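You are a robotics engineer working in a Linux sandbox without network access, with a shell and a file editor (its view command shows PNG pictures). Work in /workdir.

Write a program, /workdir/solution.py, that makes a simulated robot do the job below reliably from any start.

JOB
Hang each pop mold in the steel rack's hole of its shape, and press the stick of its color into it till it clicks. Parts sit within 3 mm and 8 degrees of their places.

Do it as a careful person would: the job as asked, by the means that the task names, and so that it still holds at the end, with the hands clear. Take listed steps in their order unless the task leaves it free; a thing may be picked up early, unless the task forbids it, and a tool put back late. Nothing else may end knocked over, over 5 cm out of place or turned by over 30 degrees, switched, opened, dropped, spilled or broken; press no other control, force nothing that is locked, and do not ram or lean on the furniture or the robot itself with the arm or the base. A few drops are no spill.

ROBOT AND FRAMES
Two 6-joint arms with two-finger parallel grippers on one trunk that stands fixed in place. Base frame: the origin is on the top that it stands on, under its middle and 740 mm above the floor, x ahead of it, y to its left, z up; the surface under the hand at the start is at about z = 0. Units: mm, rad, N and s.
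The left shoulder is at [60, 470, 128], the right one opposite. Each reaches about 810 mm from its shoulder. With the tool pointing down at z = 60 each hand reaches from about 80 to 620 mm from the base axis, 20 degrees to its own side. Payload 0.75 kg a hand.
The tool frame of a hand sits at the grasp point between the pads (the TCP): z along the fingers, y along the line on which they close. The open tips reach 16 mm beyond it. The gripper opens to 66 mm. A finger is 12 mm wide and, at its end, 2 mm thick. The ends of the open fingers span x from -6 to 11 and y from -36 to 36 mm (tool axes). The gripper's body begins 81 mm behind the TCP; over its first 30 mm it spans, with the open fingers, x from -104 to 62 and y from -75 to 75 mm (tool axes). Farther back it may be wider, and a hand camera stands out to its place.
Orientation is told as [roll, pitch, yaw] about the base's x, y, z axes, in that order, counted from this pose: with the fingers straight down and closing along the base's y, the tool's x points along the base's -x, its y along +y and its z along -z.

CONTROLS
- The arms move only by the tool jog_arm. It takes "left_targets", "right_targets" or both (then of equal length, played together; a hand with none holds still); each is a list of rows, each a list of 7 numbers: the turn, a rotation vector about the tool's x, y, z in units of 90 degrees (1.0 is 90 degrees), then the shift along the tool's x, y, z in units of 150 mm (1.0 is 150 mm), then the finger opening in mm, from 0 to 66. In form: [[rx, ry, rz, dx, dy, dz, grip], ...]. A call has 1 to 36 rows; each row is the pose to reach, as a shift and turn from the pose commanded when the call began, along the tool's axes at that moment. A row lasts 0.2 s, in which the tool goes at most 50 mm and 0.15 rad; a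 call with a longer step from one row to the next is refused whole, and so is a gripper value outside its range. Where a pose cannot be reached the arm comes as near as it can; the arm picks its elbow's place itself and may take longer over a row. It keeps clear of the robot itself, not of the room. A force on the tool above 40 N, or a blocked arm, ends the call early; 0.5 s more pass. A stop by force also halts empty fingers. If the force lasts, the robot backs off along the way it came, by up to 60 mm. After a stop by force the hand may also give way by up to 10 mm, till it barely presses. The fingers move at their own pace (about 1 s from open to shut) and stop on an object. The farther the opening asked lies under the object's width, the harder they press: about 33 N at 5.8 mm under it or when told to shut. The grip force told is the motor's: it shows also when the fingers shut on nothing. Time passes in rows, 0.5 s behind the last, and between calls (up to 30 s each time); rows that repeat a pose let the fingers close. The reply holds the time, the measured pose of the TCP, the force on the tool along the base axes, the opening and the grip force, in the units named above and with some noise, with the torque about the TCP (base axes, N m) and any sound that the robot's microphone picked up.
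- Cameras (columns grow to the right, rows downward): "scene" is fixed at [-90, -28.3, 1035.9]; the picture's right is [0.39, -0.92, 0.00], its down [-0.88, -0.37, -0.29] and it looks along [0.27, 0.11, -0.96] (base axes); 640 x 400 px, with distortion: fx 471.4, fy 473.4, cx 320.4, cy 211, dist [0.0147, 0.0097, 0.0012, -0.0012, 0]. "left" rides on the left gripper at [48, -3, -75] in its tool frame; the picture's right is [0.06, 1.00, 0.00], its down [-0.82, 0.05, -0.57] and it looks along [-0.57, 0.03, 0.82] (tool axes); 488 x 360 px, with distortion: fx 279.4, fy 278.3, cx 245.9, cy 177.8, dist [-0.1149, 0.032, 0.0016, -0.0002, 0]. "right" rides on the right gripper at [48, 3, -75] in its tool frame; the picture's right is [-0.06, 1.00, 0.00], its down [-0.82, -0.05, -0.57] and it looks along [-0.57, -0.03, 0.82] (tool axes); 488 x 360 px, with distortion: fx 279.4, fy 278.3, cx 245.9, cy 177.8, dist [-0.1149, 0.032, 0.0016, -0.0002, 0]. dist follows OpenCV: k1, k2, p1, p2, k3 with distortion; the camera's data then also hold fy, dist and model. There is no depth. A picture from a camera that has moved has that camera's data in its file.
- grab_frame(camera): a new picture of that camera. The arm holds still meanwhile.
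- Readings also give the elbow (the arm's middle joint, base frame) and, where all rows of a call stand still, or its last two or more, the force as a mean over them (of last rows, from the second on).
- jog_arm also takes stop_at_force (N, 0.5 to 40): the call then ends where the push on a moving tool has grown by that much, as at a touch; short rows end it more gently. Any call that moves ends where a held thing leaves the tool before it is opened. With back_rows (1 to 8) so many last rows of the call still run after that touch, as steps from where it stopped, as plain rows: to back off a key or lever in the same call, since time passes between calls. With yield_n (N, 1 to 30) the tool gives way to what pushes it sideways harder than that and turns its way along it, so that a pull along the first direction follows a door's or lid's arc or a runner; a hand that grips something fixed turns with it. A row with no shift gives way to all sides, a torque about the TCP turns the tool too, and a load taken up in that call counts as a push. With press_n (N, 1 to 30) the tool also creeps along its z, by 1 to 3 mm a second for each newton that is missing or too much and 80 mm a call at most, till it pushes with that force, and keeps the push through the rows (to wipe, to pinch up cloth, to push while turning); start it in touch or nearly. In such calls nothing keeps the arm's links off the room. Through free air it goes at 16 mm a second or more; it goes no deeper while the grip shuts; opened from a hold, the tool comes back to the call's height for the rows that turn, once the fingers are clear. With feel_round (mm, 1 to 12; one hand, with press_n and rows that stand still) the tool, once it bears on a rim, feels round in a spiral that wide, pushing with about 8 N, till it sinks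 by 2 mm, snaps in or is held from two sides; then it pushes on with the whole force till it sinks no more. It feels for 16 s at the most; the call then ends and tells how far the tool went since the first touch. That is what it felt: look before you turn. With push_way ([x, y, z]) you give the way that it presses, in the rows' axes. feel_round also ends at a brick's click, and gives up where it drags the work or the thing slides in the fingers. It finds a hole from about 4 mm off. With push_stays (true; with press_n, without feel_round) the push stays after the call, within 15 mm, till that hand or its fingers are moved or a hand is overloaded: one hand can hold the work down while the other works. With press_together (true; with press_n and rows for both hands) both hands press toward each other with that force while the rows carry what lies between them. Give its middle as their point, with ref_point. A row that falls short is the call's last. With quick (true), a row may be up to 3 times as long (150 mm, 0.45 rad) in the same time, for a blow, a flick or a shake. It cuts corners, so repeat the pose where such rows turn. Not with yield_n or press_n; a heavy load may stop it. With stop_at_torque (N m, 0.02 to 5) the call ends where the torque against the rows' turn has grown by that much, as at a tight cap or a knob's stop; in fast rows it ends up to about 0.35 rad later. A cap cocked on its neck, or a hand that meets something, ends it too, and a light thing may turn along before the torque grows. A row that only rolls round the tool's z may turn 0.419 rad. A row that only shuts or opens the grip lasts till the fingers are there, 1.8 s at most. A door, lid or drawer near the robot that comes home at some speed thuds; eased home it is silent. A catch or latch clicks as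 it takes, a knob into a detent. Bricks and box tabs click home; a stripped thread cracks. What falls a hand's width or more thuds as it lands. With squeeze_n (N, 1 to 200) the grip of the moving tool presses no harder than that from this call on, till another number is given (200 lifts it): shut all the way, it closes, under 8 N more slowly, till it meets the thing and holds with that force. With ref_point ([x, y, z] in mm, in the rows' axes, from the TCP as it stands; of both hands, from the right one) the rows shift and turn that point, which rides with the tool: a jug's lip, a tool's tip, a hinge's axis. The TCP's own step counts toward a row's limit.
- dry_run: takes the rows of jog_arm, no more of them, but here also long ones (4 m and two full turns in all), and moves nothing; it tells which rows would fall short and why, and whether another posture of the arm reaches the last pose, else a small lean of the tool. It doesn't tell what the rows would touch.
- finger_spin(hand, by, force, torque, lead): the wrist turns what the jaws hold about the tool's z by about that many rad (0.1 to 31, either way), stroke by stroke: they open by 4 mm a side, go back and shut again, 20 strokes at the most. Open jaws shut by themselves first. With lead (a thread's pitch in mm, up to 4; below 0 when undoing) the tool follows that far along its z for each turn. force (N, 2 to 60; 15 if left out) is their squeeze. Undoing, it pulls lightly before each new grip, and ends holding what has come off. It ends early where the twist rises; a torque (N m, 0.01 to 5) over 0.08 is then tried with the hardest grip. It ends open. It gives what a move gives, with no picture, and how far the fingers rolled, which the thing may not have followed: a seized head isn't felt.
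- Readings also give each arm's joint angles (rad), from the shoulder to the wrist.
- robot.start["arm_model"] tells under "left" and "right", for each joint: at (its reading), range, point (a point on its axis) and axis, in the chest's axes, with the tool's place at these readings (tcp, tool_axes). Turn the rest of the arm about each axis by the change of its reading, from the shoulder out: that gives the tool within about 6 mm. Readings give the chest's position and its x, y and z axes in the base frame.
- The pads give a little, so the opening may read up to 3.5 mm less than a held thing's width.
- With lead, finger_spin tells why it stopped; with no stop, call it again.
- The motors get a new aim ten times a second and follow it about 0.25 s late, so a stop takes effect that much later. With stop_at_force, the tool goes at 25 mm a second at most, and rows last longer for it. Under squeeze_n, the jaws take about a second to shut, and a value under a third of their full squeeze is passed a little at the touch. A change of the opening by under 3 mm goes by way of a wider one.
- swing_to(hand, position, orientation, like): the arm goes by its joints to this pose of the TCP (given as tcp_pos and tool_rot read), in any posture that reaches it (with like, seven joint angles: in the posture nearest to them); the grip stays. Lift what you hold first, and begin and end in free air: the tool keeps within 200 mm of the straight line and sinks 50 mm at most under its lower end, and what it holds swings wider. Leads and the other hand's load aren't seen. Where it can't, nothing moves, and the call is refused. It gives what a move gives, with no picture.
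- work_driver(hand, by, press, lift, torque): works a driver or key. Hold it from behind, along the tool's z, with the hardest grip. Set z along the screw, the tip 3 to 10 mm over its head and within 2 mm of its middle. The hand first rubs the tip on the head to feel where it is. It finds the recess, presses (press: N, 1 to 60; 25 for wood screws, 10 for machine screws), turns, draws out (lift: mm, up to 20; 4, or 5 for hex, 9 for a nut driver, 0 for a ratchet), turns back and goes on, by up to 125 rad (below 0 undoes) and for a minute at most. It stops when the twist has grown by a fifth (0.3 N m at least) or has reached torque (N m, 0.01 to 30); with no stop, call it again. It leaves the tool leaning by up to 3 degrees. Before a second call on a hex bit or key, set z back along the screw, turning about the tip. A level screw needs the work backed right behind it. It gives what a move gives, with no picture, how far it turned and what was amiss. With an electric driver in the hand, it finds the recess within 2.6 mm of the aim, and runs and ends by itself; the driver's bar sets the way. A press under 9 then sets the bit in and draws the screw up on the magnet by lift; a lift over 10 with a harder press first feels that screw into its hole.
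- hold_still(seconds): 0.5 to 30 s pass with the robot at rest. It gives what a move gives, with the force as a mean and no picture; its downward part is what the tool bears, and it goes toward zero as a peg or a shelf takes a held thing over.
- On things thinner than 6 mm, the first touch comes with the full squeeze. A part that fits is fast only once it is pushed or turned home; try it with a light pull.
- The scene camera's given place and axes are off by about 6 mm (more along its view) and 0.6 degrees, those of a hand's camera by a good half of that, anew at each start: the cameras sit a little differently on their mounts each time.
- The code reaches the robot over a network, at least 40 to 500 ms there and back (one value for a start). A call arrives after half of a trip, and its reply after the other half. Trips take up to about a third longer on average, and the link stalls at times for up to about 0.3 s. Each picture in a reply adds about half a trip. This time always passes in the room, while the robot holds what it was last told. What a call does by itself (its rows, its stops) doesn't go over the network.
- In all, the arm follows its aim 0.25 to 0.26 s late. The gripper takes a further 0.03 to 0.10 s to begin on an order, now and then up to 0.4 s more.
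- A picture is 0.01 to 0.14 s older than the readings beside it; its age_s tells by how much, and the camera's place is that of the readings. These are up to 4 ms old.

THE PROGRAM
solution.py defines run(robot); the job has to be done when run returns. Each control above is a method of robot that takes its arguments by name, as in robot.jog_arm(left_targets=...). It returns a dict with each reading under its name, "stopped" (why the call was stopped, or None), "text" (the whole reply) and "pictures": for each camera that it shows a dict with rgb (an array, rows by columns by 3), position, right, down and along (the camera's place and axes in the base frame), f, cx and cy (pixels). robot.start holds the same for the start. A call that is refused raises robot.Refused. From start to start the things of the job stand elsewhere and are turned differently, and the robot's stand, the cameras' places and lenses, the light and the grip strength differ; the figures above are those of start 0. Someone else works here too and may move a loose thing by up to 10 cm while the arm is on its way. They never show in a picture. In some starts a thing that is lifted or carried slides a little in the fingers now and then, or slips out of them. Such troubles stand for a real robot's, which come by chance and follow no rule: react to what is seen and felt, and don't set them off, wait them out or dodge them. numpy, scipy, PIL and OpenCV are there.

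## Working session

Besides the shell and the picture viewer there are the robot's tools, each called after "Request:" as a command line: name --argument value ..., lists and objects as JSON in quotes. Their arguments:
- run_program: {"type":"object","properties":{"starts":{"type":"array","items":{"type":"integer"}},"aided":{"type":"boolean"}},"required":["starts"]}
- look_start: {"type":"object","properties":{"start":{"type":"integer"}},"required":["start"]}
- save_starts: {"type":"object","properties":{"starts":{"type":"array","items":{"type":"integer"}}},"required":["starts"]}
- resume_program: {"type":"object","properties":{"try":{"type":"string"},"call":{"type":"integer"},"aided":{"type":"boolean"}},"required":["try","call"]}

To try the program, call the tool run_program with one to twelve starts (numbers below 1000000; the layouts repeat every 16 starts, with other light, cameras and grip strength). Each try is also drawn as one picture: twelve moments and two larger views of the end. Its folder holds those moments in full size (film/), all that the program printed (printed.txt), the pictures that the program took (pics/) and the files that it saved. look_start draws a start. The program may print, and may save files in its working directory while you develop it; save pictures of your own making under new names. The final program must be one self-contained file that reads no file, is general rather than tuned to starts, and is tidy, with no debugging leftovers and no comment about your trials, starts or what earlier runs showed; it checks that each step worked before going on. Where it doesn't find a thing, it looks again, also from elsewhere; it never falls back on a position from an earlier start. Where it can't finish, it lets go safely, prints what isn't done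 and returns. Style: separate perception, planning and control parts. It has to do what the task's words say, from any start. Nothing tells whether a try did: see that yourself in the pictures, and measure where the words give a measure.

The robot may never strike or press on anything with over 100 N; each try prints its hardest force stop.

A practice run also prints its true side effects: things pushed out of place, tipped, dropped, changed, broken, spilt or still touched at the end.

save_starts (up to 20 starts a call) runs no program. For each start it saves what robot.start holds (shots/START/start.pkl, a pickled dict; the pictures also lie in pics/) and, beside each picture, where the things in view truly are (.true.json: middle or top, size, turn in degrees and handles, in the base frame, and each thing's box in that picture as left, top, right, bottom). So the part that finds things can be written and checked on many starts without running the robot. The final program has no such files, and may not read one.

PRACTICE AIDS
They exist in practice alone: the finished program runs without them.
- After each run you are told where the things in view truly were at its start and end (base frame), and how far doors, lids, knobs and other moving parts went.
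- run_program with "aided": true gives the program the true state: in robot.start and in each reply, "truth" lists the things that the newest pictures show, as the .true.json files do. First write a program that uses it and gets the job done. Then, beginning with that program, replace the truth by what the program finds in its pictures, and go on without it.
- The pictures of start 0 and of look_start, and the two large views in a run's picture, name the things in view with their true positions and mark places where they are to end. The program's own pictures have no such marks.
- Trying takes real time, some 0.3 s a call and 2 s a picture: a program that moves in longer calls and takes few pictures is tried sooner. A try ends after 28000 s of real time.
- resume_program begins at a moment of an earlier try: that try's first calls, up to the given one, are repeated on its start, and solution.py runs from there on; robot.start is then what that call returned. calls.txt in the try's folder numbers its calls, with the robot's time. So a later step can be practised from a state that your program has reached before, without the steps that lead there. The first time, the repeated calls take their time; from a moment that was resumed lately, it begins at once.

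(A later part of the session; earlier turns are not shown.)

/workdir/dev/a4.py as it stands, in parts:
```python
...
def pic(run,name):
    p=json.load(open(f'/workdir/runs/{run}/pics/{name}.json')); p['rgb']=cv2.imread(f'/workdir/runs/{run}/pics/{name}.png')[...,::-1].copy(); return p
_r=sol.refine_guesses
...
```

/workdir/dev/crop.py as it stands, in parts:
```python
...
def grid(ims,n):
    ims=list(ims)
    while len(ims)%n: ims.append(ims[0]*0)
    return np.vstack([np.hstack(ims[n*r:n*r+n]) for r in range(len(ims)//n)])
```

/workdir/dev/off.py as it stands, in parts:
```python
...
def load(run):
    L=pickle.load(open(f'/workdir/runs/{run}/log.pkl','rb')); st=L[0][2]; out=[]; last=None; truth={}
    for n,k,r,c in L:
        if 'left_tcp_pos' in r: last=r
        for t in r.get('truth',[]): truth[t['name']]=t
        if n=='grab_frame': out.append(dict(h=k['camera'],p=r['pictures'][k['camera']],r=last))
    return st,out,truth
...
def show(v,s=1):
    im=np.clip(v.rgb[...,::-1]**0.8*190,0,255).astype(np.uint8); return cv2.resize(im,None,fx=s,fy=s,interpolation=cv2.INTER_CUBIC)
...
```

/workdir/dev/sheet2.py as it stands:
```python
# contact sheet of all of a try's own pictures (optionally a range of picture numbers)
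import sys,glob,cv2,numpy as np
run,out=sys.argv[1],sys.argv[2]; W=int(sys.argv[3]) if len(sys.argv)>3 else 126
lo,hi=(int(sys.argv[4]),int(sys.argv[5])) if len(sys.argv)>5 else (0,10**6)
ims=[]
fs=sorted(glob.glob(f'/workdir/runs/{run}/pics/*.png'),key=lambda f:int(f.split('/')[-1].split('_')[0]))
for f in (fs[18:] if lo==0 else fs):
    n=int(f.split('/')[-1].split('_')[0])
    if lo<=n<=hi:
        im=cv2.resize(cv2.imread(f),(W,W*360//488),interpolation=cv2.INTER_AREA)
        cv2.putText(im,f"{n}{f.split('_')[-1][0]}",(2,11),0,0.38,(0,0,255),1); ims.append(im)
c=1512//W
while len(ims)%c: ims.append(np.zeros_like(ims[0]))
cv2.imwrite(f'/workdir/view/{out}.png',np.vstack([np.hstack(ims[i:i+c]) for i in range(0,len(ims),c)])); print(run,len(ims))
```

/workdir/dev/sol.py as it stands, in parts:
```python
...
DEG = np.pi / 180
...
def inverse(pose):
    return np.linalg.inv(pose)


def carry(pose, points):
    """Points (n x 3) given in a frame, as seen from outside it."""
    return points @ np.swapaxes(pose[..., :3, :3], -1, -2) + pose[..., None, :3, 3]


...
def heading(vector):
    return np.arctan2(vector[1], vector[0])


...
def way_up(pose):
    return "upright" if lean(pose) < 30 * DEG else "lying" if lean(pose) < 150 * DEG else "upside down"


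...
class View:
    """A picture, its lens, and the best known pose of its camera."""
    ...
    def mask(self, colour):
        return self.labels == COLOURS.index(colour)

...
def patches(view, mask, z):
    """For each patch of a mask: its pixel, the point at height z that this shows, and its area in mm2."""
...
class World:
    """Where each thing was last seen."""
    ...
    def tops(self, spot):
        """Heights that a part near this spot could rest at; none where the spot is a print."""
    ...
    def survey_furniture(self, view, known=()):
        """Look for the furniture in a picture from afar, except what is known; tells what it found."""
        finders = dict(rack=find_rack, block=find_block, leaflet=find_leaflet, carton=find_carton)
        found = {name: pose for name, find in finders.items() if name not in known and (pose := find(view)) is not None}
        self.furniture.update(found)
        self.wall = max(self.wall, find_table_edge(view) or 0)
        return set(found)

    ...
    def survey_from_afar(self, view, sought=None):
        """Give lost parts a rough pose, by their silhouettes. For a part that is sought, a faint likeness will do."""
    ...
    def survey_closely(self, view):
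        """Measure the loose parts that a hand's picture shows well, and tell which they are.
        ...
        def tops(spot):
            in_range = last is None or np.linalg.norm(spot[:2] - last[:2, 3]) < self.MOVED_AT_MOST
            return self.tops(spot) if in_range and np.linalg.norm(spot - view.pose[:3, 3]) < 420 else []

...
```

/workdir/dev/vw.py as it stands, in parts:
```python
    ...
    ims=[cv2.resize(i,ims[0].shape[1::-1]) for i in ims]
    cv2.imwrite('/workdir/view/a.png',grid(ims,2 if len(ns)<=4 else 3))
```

Request:
run_program --starts '[6000,6001,6002,6003,6004,6005,6006,6007,6012,6013,6014,6015]'

```text
start 6000: the program ran to its end; ended at 1240 s after 660 calls; force stops 0; side effects: none; picture: runs/029_start6000/film.png
truly, at the start (base frame, mm): steel mold rack middle [196.0, 82.0, 36.0], turned 65.0 degrees; red pop mold middle [129.0, 325.0, 41.0], turned -3.0 degrees; yellow pop mold middle [392.0, 152.0, 41.0], turned 145.0 degrees; green pop mold middle [395.0, 310.0, 41.0], turned -98.0 degrees; purple pop mold middle [228.0, 348.0, 41.0], turned -18.0 degrees; orange pop mold middle [228.0, 449.0, 41.0], turned -73.0 degrees; red pop stick middle [283.0, 20.0, 27.0], turned -70.0 degrees; yellow pop stick middle [16.0, -225.0, 27.0], turned -41.0 degrees; green pop stick middle [424.0, -165.0, 27.0], turned -8.0 degrees; purple pop stick middle [140.0, -215.0, 27.0], turned -55.0 degrees; orange pop stick middle [356.0, -143.0, 27.0], turned -137.0 degrees; ice pop leaflet middle [549.0, 76.0, 133.0], turned -88.0 degrees; drying block middle [245.0, -255.0, 26.0], turned -90.0 degrees
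truly, at the end (base frame, mm): steel mold rack middle [196.0, 82.0, 36.0], turned 65.0 degrees; red pop mold middle [169.0, 24.0, 49.0], turned 5.0 degrees; yellow pop mold middle [249.0, 199.0, 49.0], turned 154.0 degrees; green pop mold middle [222.0, 139.0, 49.0], turned -116.0 degrees; purple pop mold middle [143.0, -33.0, 49.0], turned -55.0 degrees; orange pop mold middle [197.0, 82.0, 49.0], turned -115.0 degrees; red pop stick middle [169.0, 24.0, 88.0], turned 65.0 degrees; yellow pop stick middle [249.0, 199.0, 88.0], turned -115.0 degrees; green pop stick middle [222.0, 139.0, 88.0], turned -115.0 degrees; purple pop stick middle [143.0, -33.0, 88.0], turned 64.0 degrees; orange pop stick middle [197.0, 82.0, 88.0], turned -112.0 degrees; drying block middle [245.0, -255.0, 26.0], turned -90.0 degrees

start 6001: the program ran to its end; ended at 1127 s after 604 calls; force stops 0; side effects: none; picture: runs/029_start6001/film.png
truly, at the start (base frame, mm): steel mold rack middle [236.0, 15.0, 36.0], turned 85.0 degrees; red pop mold middle [242.0, 256.0, 41.0], turned 69.0 degrees; yellow pop mold middle [261.0, 345.0, 41.0], turned 15.0 degrees; green pop mold middle [379.0, 66.0, 41.0], turned 56.0 degrees; purple pop mold middle [36.0, 290.0, 41.0], turned 43.0 degrees; orange pop mold middle [382.0, 281.0, 41.0], turned 109.0 degrees; red pop stick middle [150.0, -159.0, 27.0], turned 44.0 degrees; yellow pop stick middle [425.0, 2.0, 27.0], turned 169.0 degrees; green pop stick middle [515.0, -302.0, 27.0], turned 9.0 degrees; purple pop stick middle [414.0, -248.0, 27.0], turned 18.0 degrees; orange pop stick middle [137.0, -258.0, 57.0], turned 62.0 degrees; ice pop leaflet middle [606.0, 131.0, 133.0], turned -82.0 degrees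; drying block middle [201.0, -298.0, 26.0], turned -90.0 degrees
truly, at the end (base frame, mm): steel mold rack middle [236.0, 15.0, 36.0], turned 85.0 degrees; red pop mold middle [231.0, -49.0, 49.0], turned 48.0 degrees; yellow pop mold middle [248.0, 142.0, 49.0], turned -5.0 degrees; green pop mold middle [242.0, 78.0, 49.0], turned 85.0 degrees; purple pop mold middle [225.0, -112.0, 49.0], turned -155.0 degrees; orange pop mold middle [236.0, 15.0, 49.0], turned 86.0 degrees; red pop stick middle [231.0, -49.0, 88.0], turned 86.0 degrees; yellow pop stick middle [248.0, 142.0, 88.0], turned 85.0 degrees; green pop stick middle [242.0, 78.0, 88.0], turned -94.0 degrees; purple pop stick middle [225.0, -112.0, 88.0], turned -94.0 degrees; orange pop stick middle [236.0, 15.0, 88.0], turned -96.0 degrees; drying block middle [201.0, -298.0, 26.0], turned -90.0 degrees

start 6002: the program ran to its end; ended at 1274 s after 658 calls; force stops 0; side effects: none; picture: runs/029_start6002/film.png
truly, at the start (base frame, mm): steel mold rack middle [244.0, 42.0, 36.0], turned -93.0 degrees; red pop mold middle [354.0, 30.0, 41.0], turned -60.0 degrees; yellow pop mold middle [141.0, 269.0, 41.0], turned -103.0 degrees; green pop mold middle [114.0, 104.0, 41.0], turned 115.0 degrees; purple pop mold middle [282.0, 359.0, 41.0], turned -72.0 degrees; orange pop mold middle [397.0, 191.0, 41.0], turned -180.0 degrees; red pop stick middle [117.0, -218.0, 27.0], turned -67.0 degrees; yellow pop stick middle [262.0, -455.0, 27.0], turned -115.0 degrees; green pop stick middle [410.0, -313.0, 27.0], turned -16.0 degrees; purple pop stick middle [150.0, -169.0, 27.0], turned 81.0 degrees; orange pop stick middle [388.0, -22.0, 27.0], turned 32.0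 degrees; drying block middle [250.0, -266.0, 26.0], turned -92.0 degrees; ice pop leaflet middle [629.0, -52.0, 133.0], turned -91.0 degrees
truly, at the end (base frame, mm): steel mold rack middle [244.0, 42.0, 36.0], turned -93.0 degrees; yellow pop mold middle [239.0, -85.0, 49.0], turned 87.0 degrees; green pop mold middle [241.0, -22.0, 49.0], turned -94.0 degrees; red pop stick middle [246.0, 106.0, 88.0], turned 88.0 degrees; yellow pop stick middle [239.0, -85.0, 88.0], turned -93.0 degrees; green pop stick middle [241.0, -22.0, 88.0], turned -93.0 degrees; purple pop stick middle [251.0, 170.0, 88.0], turned 87.0 degrees; orange pop stick middle [244.0, 41.0, 88.0], turned -94.0 degrees; drying block middle [250.0, -266.0, 26.0], turned -92.0 degrees

start 6003: the program ran to its end; ended at 1258 s after 683 calls; force stops 0; side effects: none; picture: runs/029_start6003/film.png
truly, at the start (base frame, mm): steel mold rack middle [261.0, 98.0, 36.0], turned -85.0 degrees; red pop mold middle [142.0, 159.0, 41.0], turned 88.0 degrees; yellow pop mold middle [368.0, 556.0, 41.0], turned 77.0 degrees; green pop mold middle [245.0, 515.0, 41.0], turned 52.0 degrees; purple pop mold middle [412.0, 218.0, 41.0], turned -35.0 degrees; orange pop mold middle [273.0, 361.0, 41.0], turned -12.0 degrees; red pop stick middle [420.0, -436.0, 27.0], turned -159.0 degrees; yellow pop stick middle [383.0, -123.0, 27.0], turned 5.0 degrees; green pop stick middle [24.0, -256.0, 27.0], turned 77.0 degrees; purple pop stick middle [92.0, 13.0, 27.0], turned 20.0 degrees; orange pop stick middle [339.0, -27.0, 27.0], turned -62.0 degrees; drying block middle [245.0, -205.0, 26.0], turned -90.0 degrees; ice pop leaflet middle [612.0, 191.0, 133.0], turned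 -101.0 degrees
truly, at the end (base frame, mm): steel mold rack middle [261.0, 98.0, 36.0], turned -85.0 degrees; red pop mold middle [256.0, 161.0, 49.0], turned 113.0 degrees; yellow pop mold middle [273.0, -29.0, 49.0], turned 5.0 degrees; green pop mold middle [267.0, 33.0, 49.0], turned -86.0 degrees; purple pop mold middle [250.0, 224.0, 49.0], turned -85.0 degrees; orange pop mold middle [262.0, 98.0, 49.0], turned -25.0 degrees; red pop stick middle [256.0, 161.0, 88.0], turned -86.0 degrees; yellow pop stick middle [273.0, -29.0, 88.0], turned -85.0 degrees; green pop stick middle [267.0, 33.0, 88.0], turned -84.0 degrees; purple pop stick middle [250.0, 224.0, 88.0], turned -85.0 degrees; orange pop stick middle [262.0, 98.0, 88.0], turned 96.0 degrees; drying block middle [245.0, -205.0, 26.0], turned -90.0 degrees

start 6004: the program ran to its end; ended at 1325 s after 627 calls; force stops 0; side effects: none; picture: runs/029_start6004/film.png
truly, at the start (base frame, mm): steel mold rack middle [169.0, 115.0, 36.0], turned -103.0 degrees; red pop mold middle [318.0, 422.0, 41.0], turned 109.0 degrees; yellow pop mold middle [141.0, 580.0, 41.0], turned -154.0 degrees; green pop mold middle [420.0, 142.0, 41.0], turned 128.0 degrees; purple pop mold middle [310.0, 188.0, 41.0], turned -11.0 degrees; orange pop mold middle [165.0, 366.0, 41.0], turned 107.0 degrees; red pop stick middle [496.0, -302.0, 27.0], turned 28.0 degrees; yellow pop stick middle [446.0, -125.0, 27.0], turned 27.0 degrees; green pop stick middle [103.0, -237.0, 27.0], turned 148.0 degrees; purple pop stick middle [365.0, -344.0, 27.0], turned -73.0 degrees; orange pop stick middle [296.0, -252.0, 57.0], turned 113.0 degrees; ice pop leaflet middle [611.0, 193.0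, 133.0], turned -102.0 degrees; drying block middle [260.0, -189.0, 26.0], turned -84.0 degrees
truly, at the end (base frame, mm): steel mold rack middle [169.0, 115.0, 36.0], turned -103.0 degrees; yellow pop mold middle [141.0, -9.0, 49.0], turned 77.0 degrees; green pop mold middle [155.0, 52.0, 49.0], turned 77.0 degrees; orange pop mold middle [169.0, 116.0, 49.0], turned 77.0 degrees; red pop stick middle [183.0, 177.0, 88.0], turned -103.0 degrees; yellow pop stick middle [141.0, -9.0, 88.0], turned -103.0 degrees; green pop stick middle [155.0, 52.0, 88.0], turned 77.0 degrees; purple pop stick middle [197.0, 239.0, 88.0], turned -103.0 degrees; orange pop stick middle [169.0, 116.0, 88.0], turned 77.0 degrees; drying block middle [260.0, -189.0, 26.0], turned -84.0 degrees

start 6005: the program ran to its end; ended at 1202 s after 649 calls; force stops 0; side effects: none; picture: runs/029_start6005/film.png
truly, at the start (base frame, mm): steel mold rack middle [235.0, 28.0, 36.0], turned -86.0 degrees; red pop mold middle [93.0, -16.0, 41.0], turned -52.0 degrees; yellow pop mold middle [198.0, 319.0, 41.0], turned -101.0 degrees; green pop mold middle [223.0, 444.0, 41.0], turned -178.0 degrees; purple pop mold middle [71.0, 132.0, 41.0], turned 160.0 degrees; orange pop mold middle [365.0, 332.0, 41.0], turned -66.0 degrees; red pop stick middle [404.0, -381.0, 27.0], turned 175.0 degrees; yellow pop stick middle [420.0, -593.0, 27.0], turned -101.0 degrees; green pop stick middle [350.0, -105.0, 27.0], turned -129.0 degrees; purple pop stick middle [205.0, -389.0, 57.0], turned 99.0 degrees; orange pop stick middle [-19.0, -88.0, 27.0], turned 67.0 degrees; drying block middle [251.0, -338.0, 26.0], turned -70.0 degrees; ice pop leaflet middle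 [544.0, 30.0, 133.0], turned -83.0 degrees
truly, at the end (base frame, mm): steel mold rack middle [235.0, 28.0, 36.0], turned -86.0 degrees; red pop mold middle [231.0, 91.0, 49.0], turned -57.0 degrees; yellow pop mold middle [243.0, -99.0, 49.0], turned 4.0 degrees; green pop mold middle [240.0, -36.0, 49.0], turned -87.0 degrees; purple pop mold middle [227.0, 156.0, 49.0], turned 154.0 degrees; orange pop mold middle [235.0, 28.0, 49.0], turned -86.0 degrees; red pop stick middle [231.0, 91.0, 88.0], turned 94.0 degrees; yellow pop stick middle [243.0, -99.0, 88.0], turned 95.0 degrees; green pop stick middle [240.0, -36.0, 88.0], turned -86.0 degrees; purple pop stick middle [227.0, 156.0, 88.0], turned -87.0 degrees; orange pop stick middle [235.0, 28.0, 88.0], turned -87.0 degrees; drying block middle [251.0, -338.0, 26.0], turned -70.0 degrees

start 6006: the program ran to its end; ended at 1225 s after 648 calls; force stops 0; side effects: none; picture: runs/029_start6006/film.png
truly, at the start (base frame, mm): steel mold rack middle [302.0, -88.0, 36.0], turned -99.0 degrees; red pop mold middle [121.0, 174.0, 41.0], turned -88.0 degrees; yellow pop mold middle [270.0, 172.0, 41.0], turned -115.0 degrees; green pop mold middle [356.0, 161.0, 41.0], turned 131.0 degrees; purple pop mold middle [160.0, -97.0, 41.0], turned 68.0 degrees; orange pop mold middle [227.0, 326.0, 41.0], turned -70.0 degrees; red pop stick middle [486.0, -472.0, 27.0], turned -106.0 degrees; yellow pop stick middle [284.0, -648.0, 27.0], turned -13.0 degrees; green pop stick middle [108.0, -95.0, 27.0], turned -28.0 degrees; purple pop stick middle [105.0, -245.0, 27.0], turned -13.0 degrees; orange pop stick middle [294.0, -443.0, 57.0], turned -86.0 degrees; drying block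 middle [262.0, -446.0, 26.0], turned -86.0 degrees; pop bag carton middle [670.0, 390.0, 85.0], turned -97.0 degrees; ice pop leaflet middle [581.0, -126.0, 133.0], turned -83.0 degrees
truly, at the end (base frame, mm): steel mold rack middle [302.0, -88.0, 36.0], turned -99.0 degrees; red pop mold middle [312.0, -24.0, 49.0], turned -7.0 degrees; yellow pop mold middle [283.0, -215.0, 49.0], turned 172.0 degrees; green pop mold middle [292.0, -150.0, 49.0], turned 82.0 degrees; purple pop mold middle [321.0, 39.0, 49.0], turned 141.0 degrees; orange pop mold middle [301.0, -87.0, 49.0], turned 22.0 degrees; red pop stick middle [312.0, -24.0, 88.0], turned 81.0 degrees; yellow pop stick middle [283.0, -215.0, 88.0], turned 82.0 degrees; green pop stick middle [292.0, -150.0, 88.0], turned -98.0 degrees; purple pop stick middle [321.0, 39.0, 88.0], turned -98.0 degrees; orange pop stick middle [301.0, -87.0, 88.0], turned -99.0 degrees; drying block middle [262.0, -446.0, 26.0], turned -86.0 degrees

start 6007: the program ran to its end; ended at 1213 s after 577 calls; force stops 0; side effects: none; picture: runs/029_start6007/film.png
truly, at the start (base frame, mm): steel mold rack middle [196.0, 172.0, 36.0], turned -88.0 degrees; red pop mold middle [348.0, 154.0, 41.0], turned -117.0 degrees; yellow pop mold middle [42.0, 204.0, 41.0], turned 104.0 degrees; green pop mold middle [197.0, 461.0, 41.0], turned -169.0 degrees; purple pop mold middle [362.0, 257.0, 41.0], turned -34.0 degrees; orange pop mold middle [341.0, 393.0, 41.0], turned 164.0 degrees; red pop stick middle [151.0, -307.0, 56.0], turned 35.0 degrees; yellow pop stick middle [382.0, 52.0, 27.0], turned 22.0 degrees; green pop stick middle [407.0, 120.0, 23.0], turned -39.0 degrees; purple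 pop stick middle [24.0, -274.0, 27.0], turned 136.0 degrees; orange pop stick middle [332.0, -349.0, 27.0], turned 1.0 degrees; ice pop leaflet middle [590.0, 44.0, 133.0], turned -92.0 degrees; drying block middle [195.0, -205.0, 26.0], turned -90.0 degrees
truly, at the end (base frame, mm): steel mold rack middle [196.0, 172.0, 36.0], turned -88.0 degrees; red pop mold middle [193.0, 235.0, 49.0], turned -129.0 degrees; yellow pop mold middle [200.0, 43.0, 49.0], turned 92.0 degrees; green pop mold middle [199.0, 107.0, 49.0], turned 92.0 degrees; purple pop mold middle [192.0, 300.0, 49.0], turned -87.0 degrees; orange pop mold middle [196.0, 172.0, 49.0], turned 92.0 degrees; red pop stick middle [193.0, 235.0, 88.0], turned -89.0 degrees; yellow pop stick middle [200.0, 43.0, 88.0], turned -88.0 degrees; green pop stick middle [199.0, 107.0, 88.0], turned 90.0 degrees; purple pop stick middle [192.0, 300.0, 88.0], turned 91.0 degrees; orange pop stick middle [196.0, 172.0, 88.0], turned -87.0 degrees; drying block middle [195.0, -205.0, 26.0], turned -90.0 degrees; pop bag carton middle [620.0, 590.0, 85.0], turned -97.0 degrees

start 6012: the program ran to its end; ended at 1370 s after 696 calls; force stops 0; side effects: none; picture: runs/029_start6012/film.png
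truly, at the start (base frame, mm): steel mold rack middle [291.0, 55.0, 36.0], turned 179.0 degrees; red pop mold middle [176.0, 307.0, 41.0], turned -46.0 degrees; yellow pop mold middle [263.0, 173.0, 41.0], turned 47.0 degrees; green pop mold middle [306.0, 471.0, 41.0], turned 125.0 degrees; purple pop mold middle [317.0, 256.0, 41.0], turned -93.0 degrees; orange pop mold middle [208.0, 382.0, 21.0], turned -96.0 degrees; red pop stick middle [65.0, -273.0, 56.0], turned -25.0 degrees; yellow pop stick middle [343.0, -147.0, 27.0], turned 42.0 degrees; green pop stick middle [44.0, -121.0, 27.0], turned -57.0 degrees; purple pop stick middle [386.0, -271.0, 27.0], turned 76.0 degrees; orange pop stick middle [373.0, -202.0, 27.0], turned -55.0 degrees; drying block middle [136.0, -254.0, 26.0], turned -101.0 degrees; ice pop leaflet middle [617.0, 89.0, 133.0], turned -81.0 degrees
truly, at the end (base frame, mm): steel mold rack middle [291.0, 55.0, 36.0], turned 179.0 degrees; red pop mold middle [355.0, 55.0, 49.0], turned -47.0 degrees; purple pop mold middle [419.0, 53.0, 49.0], turned -60.0 degrees; orange pop mold middle [291.0, 56.0, 49.0], turned -122.0 degrees; red pop stick middle [355.0, 55.0, 88.0], turned 0.0 degrees; yellow pop stick middle [163.0, 59.0, 88.0], turned 179.0 degrees; green pop stick middle [227.0, 57.0, 88.0], turned 179.0 degrees; purple pop stick middle [419.0, 53.0, 88.0], turned 179.0 degrees; orange pop stick middle [291.0, 56.0, 88.0], turned -1.0 degrees; drying block middle [136.0, -254.0, 26.0], turned -101.0 degrees

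start 6013: the program ran to its end; ended at 1434 s after 784 calls; force stops 0; side effects: none; picture: runs/029_start6013/film.png
truly, at the start (base frame, mm): steel mold rack middle [235.0, 100.0, 36.0], turned -90.0 degrees; red pop mold middle [415.0, 365.0, 41.0], turned 69.0 degrees; yellow pop mold middle [135.0, 294.0, 41.0], turned -173.0 degrees; green pop mold middle [37.0, 96.0, 41.0], turned -176.0 degrees; purple pop mold middle [421.0, 253.0, 41.0], turned -22.0 degrees; orange pop mold middle [192.0, 405.0, 41.0], turned 127.0 degrees; red pop stick middle [159.0, -139.0, 27.0], turned -157.0 degrees; yellow pop stick middle [240.0, -361.0, 27.0], turned 170.0 degrees; green pop stick middle [52.0, -96.0, 27.0], turned 31.0 degrees; purple pop stick middle [327.0, -81.0, 27.0], turned 81.0 degrees; orange pop stick middle [324.0, 0.0, 27.0], turned 133.0 degrees; drying block middle [245.0, -205.0, 26.0], turned -90.0 degrees; ice pop leaflet middle [594.0, 162.0, 133.0], turned -98.0 degrees
truly, at the end (base frame, mm): steel mold rack middle [235.0, 100.0, 36.0], turned -90.0 degrees; red pop mold middle [235.0, 164.0, 49.0], turned 14.0 degrees; yellow pop mold middle [236.0, -28.0, 49.0], turned 0.0 degrees; green pop mold middle [234.0, 37.0, 49.0], turned 89.0 degrees; purple pop mold middle [236.0, 228.0, 49.0], turned -90.0 degrees; red pop stick middle [235.0, 164.0, 88.0], turned 90.0 degrees; yellow pop stick middle [236.0, -28.0, 88.0], turned 90.0 degrees; green pop stick middle [234.0, 37.0, 88.0], turned 90.0 degrees; purple pop stick middle [236.0, 228.0, 88.0], turned 90.0 degrees; orange pop stick middle [235.0, 99.0, 88.0], turned -90.0 degrees; drying block middle [245.0, -205.0, 26.0], turned -90.0 degrees

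start 6014: the program ran to its end; ended at 1385 s after 698 calls; force stops 0; side effects: none; picture: runs/029_start6014/film.png
truly, at the start (base frame, mm): steel mold rack middle [197.0, -64.0, 36.0], turned 79.0 degrees; red pop mold middle [107.0, 236.0, 41.0], turned 143.0 degrees; yellow pop mold middle [387.0, -109.0, 41.0], turned 43.0 degrees; green pop mold middle [275.0, 252.0, 41.0], turned 122.0 degrees; purple pop mold middle [429.0, 202.0, 41.0], turned -4.0 degrees; orange pop mold middle [169.0, 340.0, 41.0], turned -20.0 degrees; red pop stick middle [96.0, -199.0, 27.0], turned 152.0 degrees; green pop stick middle [357.0, -409.0, 27.0], turned 171.0 degrees; purple pop stick middle [310.0, -521.0, 27.0], turned -64.0 degrees; orange pop stick middle [413.0, -321.0, 27.0], turned -82.0 degrees; pop bag carton middle [670.0, 390.0, 85.0], turned -97.0 degrees; drying block middle [245.0, -405.0, 26.0], turned -90.0 degrees
truly, at the end (base frame, mm): steel mold rack middle [197.0, -64.0, 36.0], turned 79.0 degrees; red pop mold middle [185.0, -127.0, 49.0], turned -61.0 degrees; yellow pop mold middle [222.0, 61.0, 49.0], turned 79.0 degrees; green pop mold middle [210.0, -2.0, 49.0], turned 78.0 degrees; purple pop mold middle [173.0, -189.0, 49.0], turned -161.0 degrees; orange pop mold middle [197.0, -64.0, 49.0], turned 79.0 degrees; red pop stick middle [185.0, -127.0, 88.0], turned -102.0 degrees; yellow pop stick middle [222.0, 61.0, 88.0], turned -101.0 degrees; green pop stick middle [210.0, -2.0, 88.0], turned -101.0 degrees; purple pop stick middle [173.0, -189.0, 88.0], turned -102.0 degrees; orange pop stick middle [197.0, -64.0, 88.0], turned 78.0 degrees; drying block middle [245.0, -405.0, 26.0], turned -90.0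 degrees

start 6015: the program ran to its end; ended at 1581 s after 778 calls; force stops 0; side effects: none; picture: runs/029_start6015/film.png
truly, at the start (base frame, mm): steel mold rack middle [227.0, -17.0, 36.0], turned -90.0 degrees; red pop mold middle [59.0, 255.0, 41.0], turned 83.0 degrees; yellow pop mold middle [261.0, 217.0, 41.0], turned 102.0 degrees; green pop mold middle [346.0, 325.0, 41.0], turned 56.0 degrees; purple pop mold middle [354.0, 160.0, 41.0], turned 151.0 degrees; orange pop mold middle [239.0, 511.0, 41.0], turned -119.0 degrees; red pop stick middle [430.0, -190.0, 27.0], turned 154.0 degrees; yellow pop stick middle [282.0, -465.0, 27.0], turned 106.0 degrees; green pop stick middle [410.0, -34.0, 27.0], turned 82.0 degrees; purple pop stick middle [153.0, -143.0, 27.0], turned -154.0 degrees; orange pop stick middle [456.0, -85.0, 27.0], turned 80.0 degrees; drying block middle [245.0, -305.0, 26.0], turned -90.0 degrees; ice pop leaflet middle [599.0, -86.0, 133.0], turned -103.0 degrees
truly, at the end (base frame, mm): steel mold rack middle [227.0, -17.0, 36.0], turned -90.0 degrees; red pop mold middle [227.0, 46.0, 49.0], turned 95.0 degrees; yellow pop mold middle [227.0, -144.0, 49.0], turned -180.0 degrees; green pop mold middle [227.0, -81.0, 49.0], turned 91.0 degrees; purple pop mold middle [227.0, 111.0, 49.0], turned 152.0 degrees; orange pop mold middle [227.0, -16.0, 49.0], turned 150.0 degrees; red pop stick middle [227.0, 46.0, 88.0], turned -90.0 degrees; yellow pop stick middle [227.0, -144.0, 88.0], turned 90.0 degrees; green pop stick middle [227.0, -81.0, 88.0], turned 90.0 degrees; purple pop stick middle [227.0, 111.0, 88.0], turned 91.0 degrees; orange pop stick middle [227.0, -16.0, 88.0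], turned 90.0 degrees; drying block middle [245.0, -305.0, 26.0], turned -90.0 degrees
```

```bash
cd /workdir && cmp solution.py dev/final_v4.py && cmp solution.py runs/029_start6000/solution.py && echo same; for r in runs/029_*; do echo -n "${r##*start}:printed=$(wc -c < $r/printed.txt),pics=$(ls $r/pics | grep -c png) "; done; echo
python3 - <<'EOF'
import numpy as np
# rack (x, y, turn); sticks purple, red, orange, green, yellow (x, y, turn), from the end truth of batch 029
E={6000:((196,82,65),[(143,-33,64),(169,24,65),(197,82,-112),(222,139,-115),(249,199,-115)]),
6001:((236,15,85),[(225,-112,-94),(231,-49,86),(236,15,-96),(242,78,-94),(248,142,85)]),
6002:((244,42,-93),[(251,170,87),(246,106,88),(244,41,-94),(241,-22,-93),(239,-85,-93)]),
6003:((261,98,-85),[(250,224,-85),(256,161,-86),(262,98,96),(267,33,-84),(273,-29,-85)]),
6004:((169,115,-103),[(197,239,-103),(183,177,-103),(169,116,77),(155,52,77),(141,-9,-103)]),
6005:((235,28,-86),[(227,156,-87),(231,91,94),(235,28,-87),(240,-36,-86),(243,-99,95)]),
6006:((302,-88,-99),[(321,39,-98),(312,-24,81),(301,-87,-99),(292,-150,-98),(283,-215,82)]),
6007:((196,172,-88),[(192,300,91),(193,235,-89),(196,172,-87),(199,107,90),(200,43,-88)]),
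6012:((291,55,179),[(419,53,179),(355,55,0),(291,56,-1),(227,57,179),(163,59,179)]),
6013:((235,100,-90),[(236,228,90),(235,164,90),(235,99,-90),(234,37,90),(236,-28,90)]),
6014:((197,-64,79),[(173,-189,-102),(185,-127,-102),(197,-64,78),(210,-2,-101),(222,61,-101)]),
6015:((227,-17,-90),[(227,111,91),(227,46,-90),(227,-16,90),(227,-81,90),(227,-144,90)])}
for s,((x,y,t),S) in E.items():
    u=np.array([np.cos(np.radians(t)),np.sin(np.radians(t))])
    print(s,'mm',round(max(np.hypot(*(np.array(p[:2])-(x,y)-64*(i-2)*u)) for i,p in enumerate(S)),1),'deg',max(abs((p[2]-t+90)%180-90) for p in S),end=' | ')
EOF
for s in 6000 6001 6002 6003 6004 6005 6006 6007 6012 6013 6014 6015; do python3 dev/sheet2.py 029_start$s s$s 108 >/dev/null; done
python3 - <<'EOF'
import cv2,numpy as np
S=[6000,6001,6002,6003,6004,6005,6006,6007,6012,6013,6014,6015]
for k in range(6):
    a,b=(cv2.imread(f'/workdir/view/s{s}.png') for s in S[2*k:2*k+2])
    cv2.imwrite(f'/workdir/view/p{k}.png',np.vstack([a,np.full((14,a.shape[1],3),255,np.uint8),b]))
EOF
```

```text
same
6000:printed=0,pics=133 6001:printed=0,pics=120 6002:printed=0,pics=123 6003:printed=0,pics=130 6004:printed=0,pics=136 6005:printed=0,pics=125 6006:printed=0,pics=125 6007:printed=0,pics=115 6012:printed=0,pics=126 6013:printed=0,pics=147 6014:printed=0,pics=138 6015:printed=0,pics=141 
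6000 mm 1.5 deg 3 | 6001 mm 1.0 deg 1 | 6002 mm 1.9 deg 1 | 6003 mm 1.5 deg 1 | 6004 mm 1.1 deg 0 | 6005 mm 1.2 deg 1 | 6006 mm 1.4 deg 1 | 6007 mm 1.3 deg 2 | 6012 mm 1.8 deg 1 | 6013 mm 1.4 deg 0 | 6014 mm 1.1 deg 1 | 6015 mm 1.0 deg 1 | 
```

View /workdir/view/p5.png

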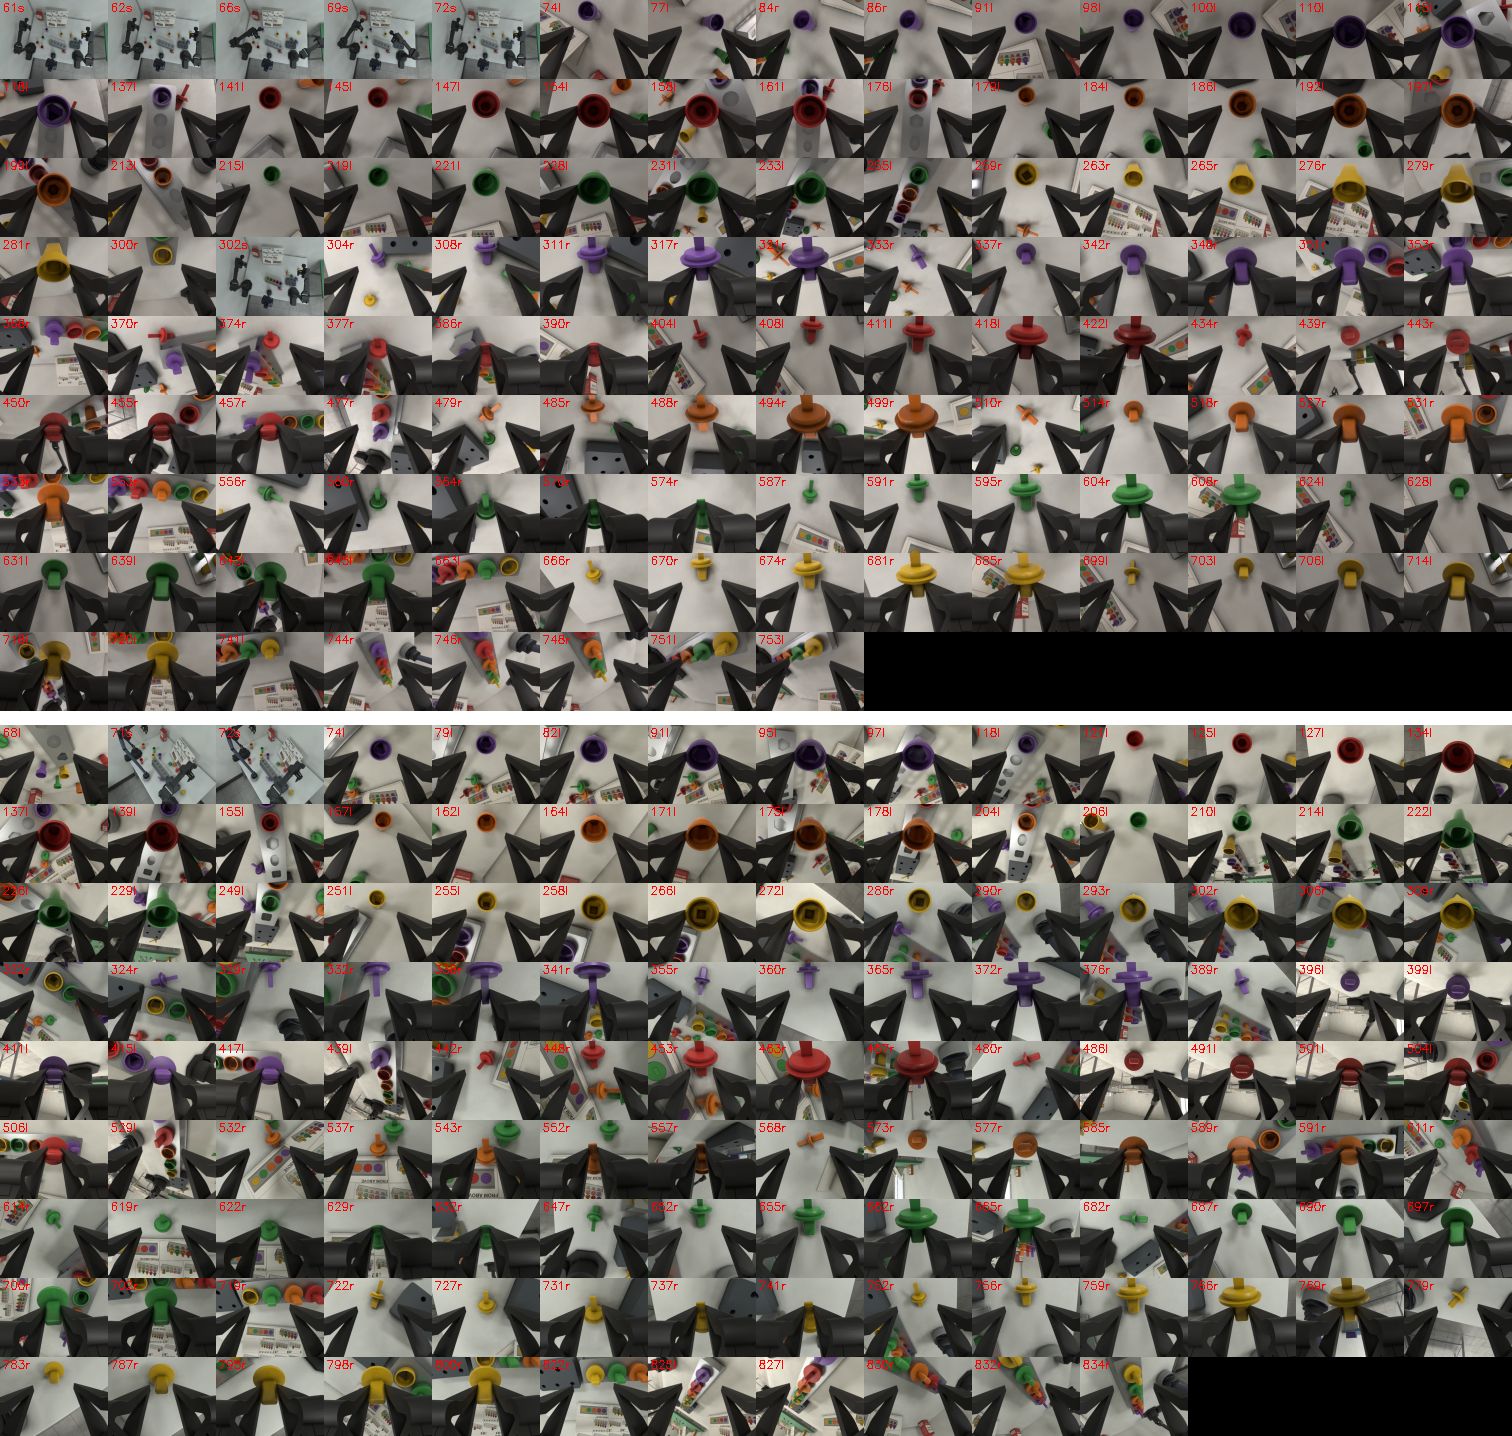

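View /workdir/view/p4.png

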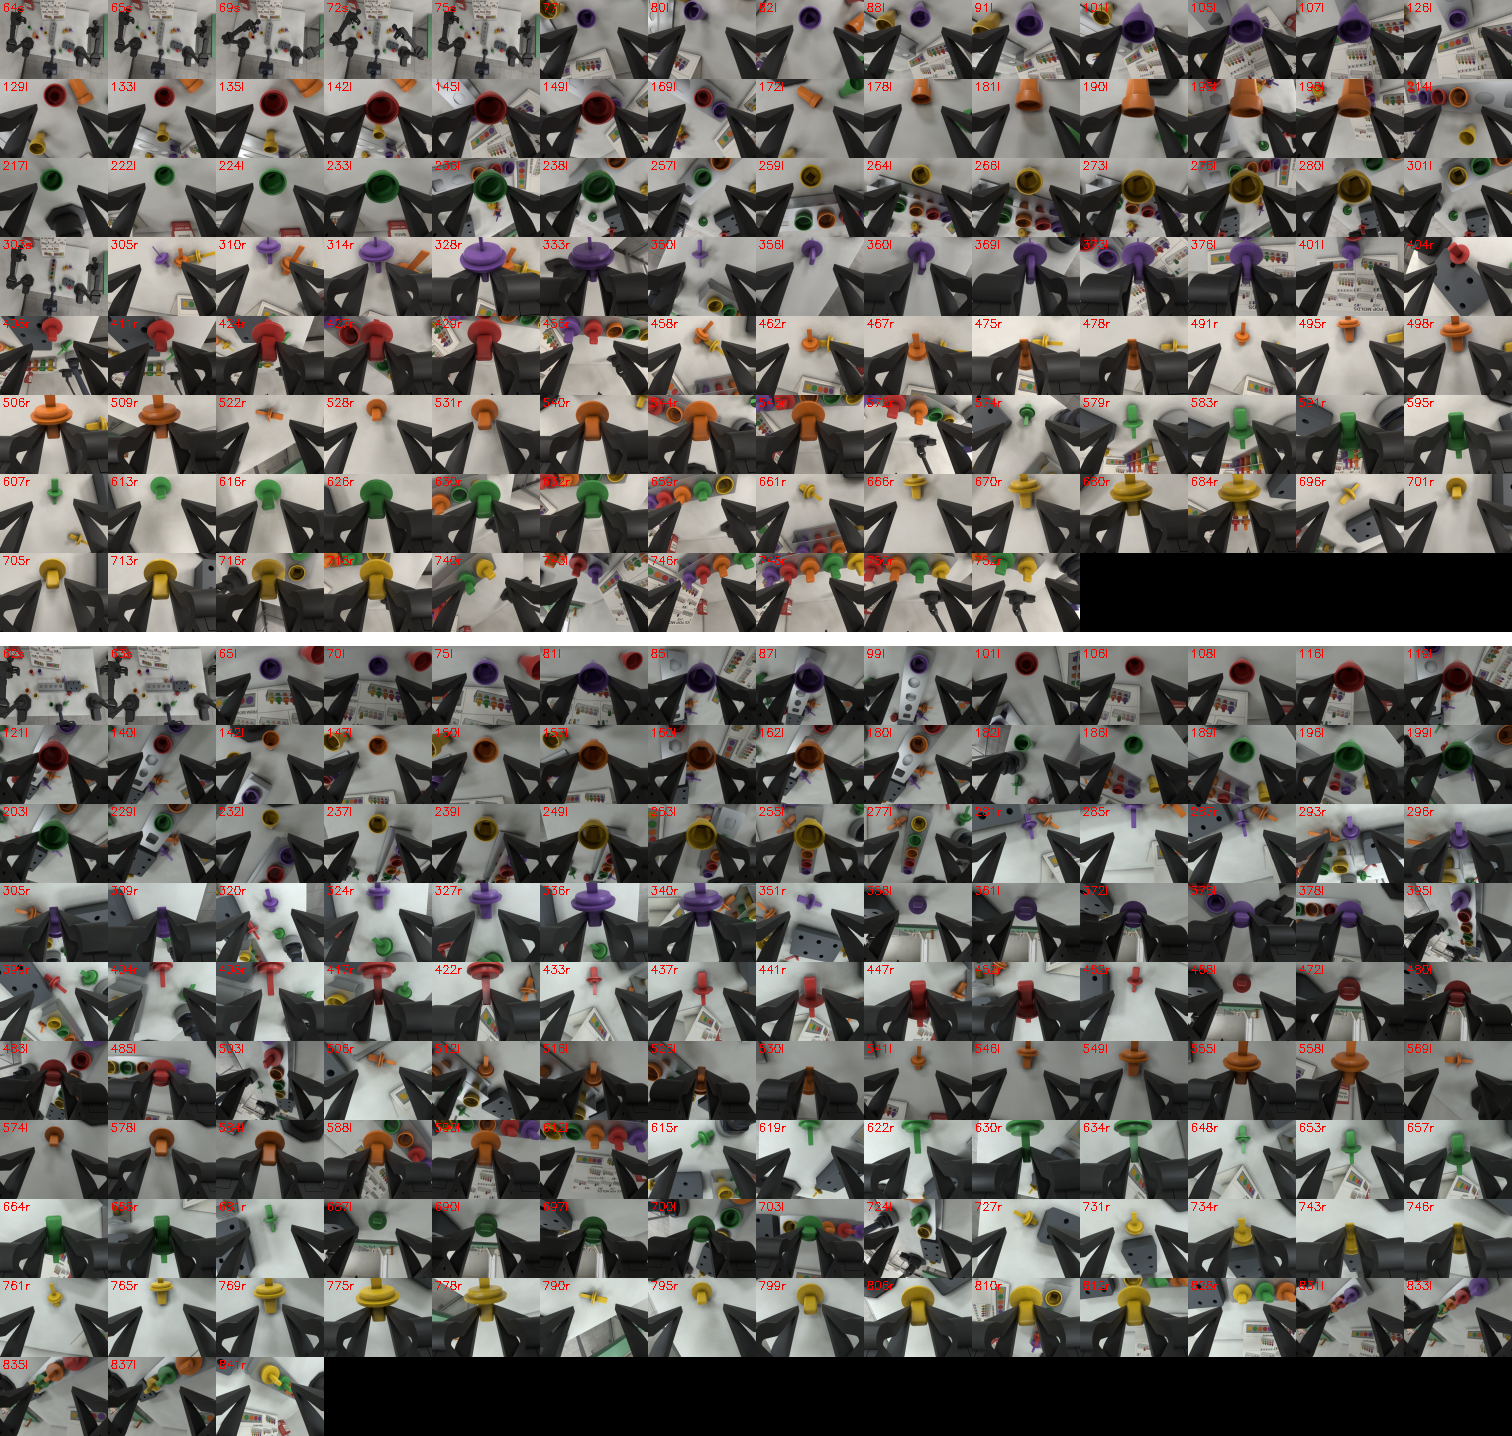

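```bash
cd /workdir/dev && cat > l14.py <<'EOF'
from vw import *
import json
from PIL import Image
def pic(run,name):
    j=json.load(open(f'/workdir/runs/{run}/pics/{name}.json')); j['rgb']=np.array(Image.open(f'/workdir/runs/{run}/pics/{name}.png').convert('RGB')); return View(j)
run='029_start6014'
w=World(); w.survey_furniture(pic(run,'000_scene')); w.survey_furniture(pic(run,'062_scene'))
L=w.furniture['leaflet']; print('leaflet',L[:3,3],round(heading(L[:3,0])/DEG),'mold local',carry(inverse(L),np.array([[429,202,0.]])))
ims=[]
for name in ('062_scene','074_left','077_left','084_right','086_right','091_left'):
    v=pic(run,name)
    print(name,[(sp.round(),carry(inverse(L),sp[None])[0].round(),w.tops(sp)) for px,sp,a in patches(v,v.mask('purple'),40.0) if a>900 and np.hypot(sp[0]-429,sp[1]-202)<120])
    ims.append(cv2.resize(show(v),(440,320)))
cv2.imwrite('/workdir/view/a.png',grid(ims,3))
EOF
python3 l14.py; grep -h -E "purple mold" ../runs/022_start2014/say.txt | cut -c1-330 | head -5
```

```text
leaflet [546.72   2.63   0.  ] -84 mold local [[-210.29  -96.88   -0.  ]]
062_scene [(array([445., 213.,  40.]), array([-220.,  -79.,   40.]), [0.0])]
074_left [(array([432., 178.,  40.]), array([-186.,  -96.,   40.]), [0.0])]
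077_left [(array([416., 189.,  40.]), array([-198., -111.,   40.]), [0.0])]
084_right [(array([427., 223.,  40.]), array([-232.,  -97.,   40.]), [0.0])]
086_right [(array([426., 223.,  40.]), array([-232.,  -97.,   40.]), [0.0])]
091_left [(array([436., 198.,  40.]), array([-205.,  -90.,   40.]), [0.0])]
59 found purple mold left [428.6 202.3  82.9] 0
63 pick purple mold left slant 42 tilt 42 50.0 to [ 171.7 -188.8   90. ] 0 True
77 put purple mold [ 171.7 -188.8   90. ] True
101 seated purple mold left [1.  1.6 0.  0.2]
```

View /workdir/view/a.png

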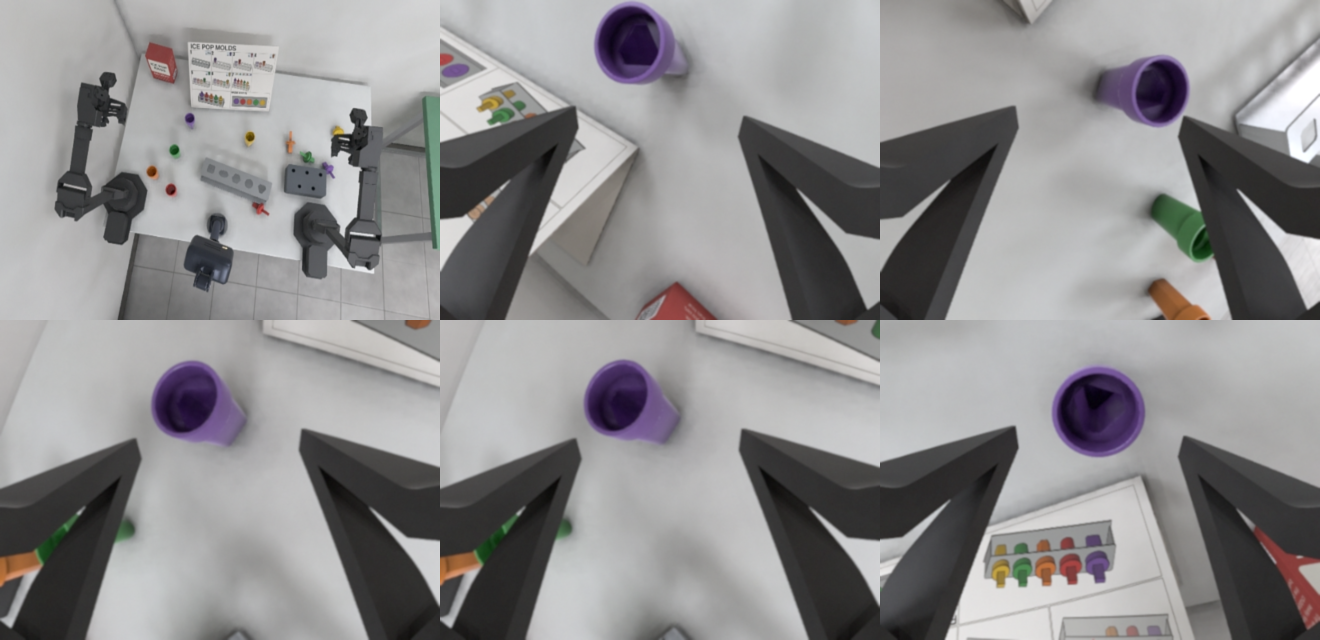

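```bash
cd /workdir/dev && cat >> l14.py <<'EOF'
print('--')
w.survey_from_afar(pic(run,'062_scene')); print({p.name:(x[:3,3].round(),way_up(x)) for p,x in w.poses.items() if p.colour=='purple'})
for name in ('074_left','077_left','084_right'):
    w2=copy.deepcopy(World()); w2.furniture=dict(w.furniture); w2.poses=dict(w.poses)
    seen=w2.survey_closely(pic(run,name)); print(name,[p.name for p in seen],{p.name:x[:3,3].round() for p,x in w2.poses.items() if p.colour=='purple'})
EOF
python3 l14.py | sed -n '/^--/,$p' | cut -c1-260
```

```text
--
{'purple stick': (array([450., 215.,  26.]), 'lying')}
074_left ['purple mold'] {'purple stick': array([450., 215.,  26.]), 'purple mold': array([430., 202.,  87.])}
077_left ['purple mold', 'green mold'] {'purple stick': array([450., 215.,  26.]), 'purple mold': array([431., 204.,  86.])}
084_right ['purple mold'] {'purple stick': array([450., 215.,  26.]), 'purple mold': array([425., 204.,  83.])}
```

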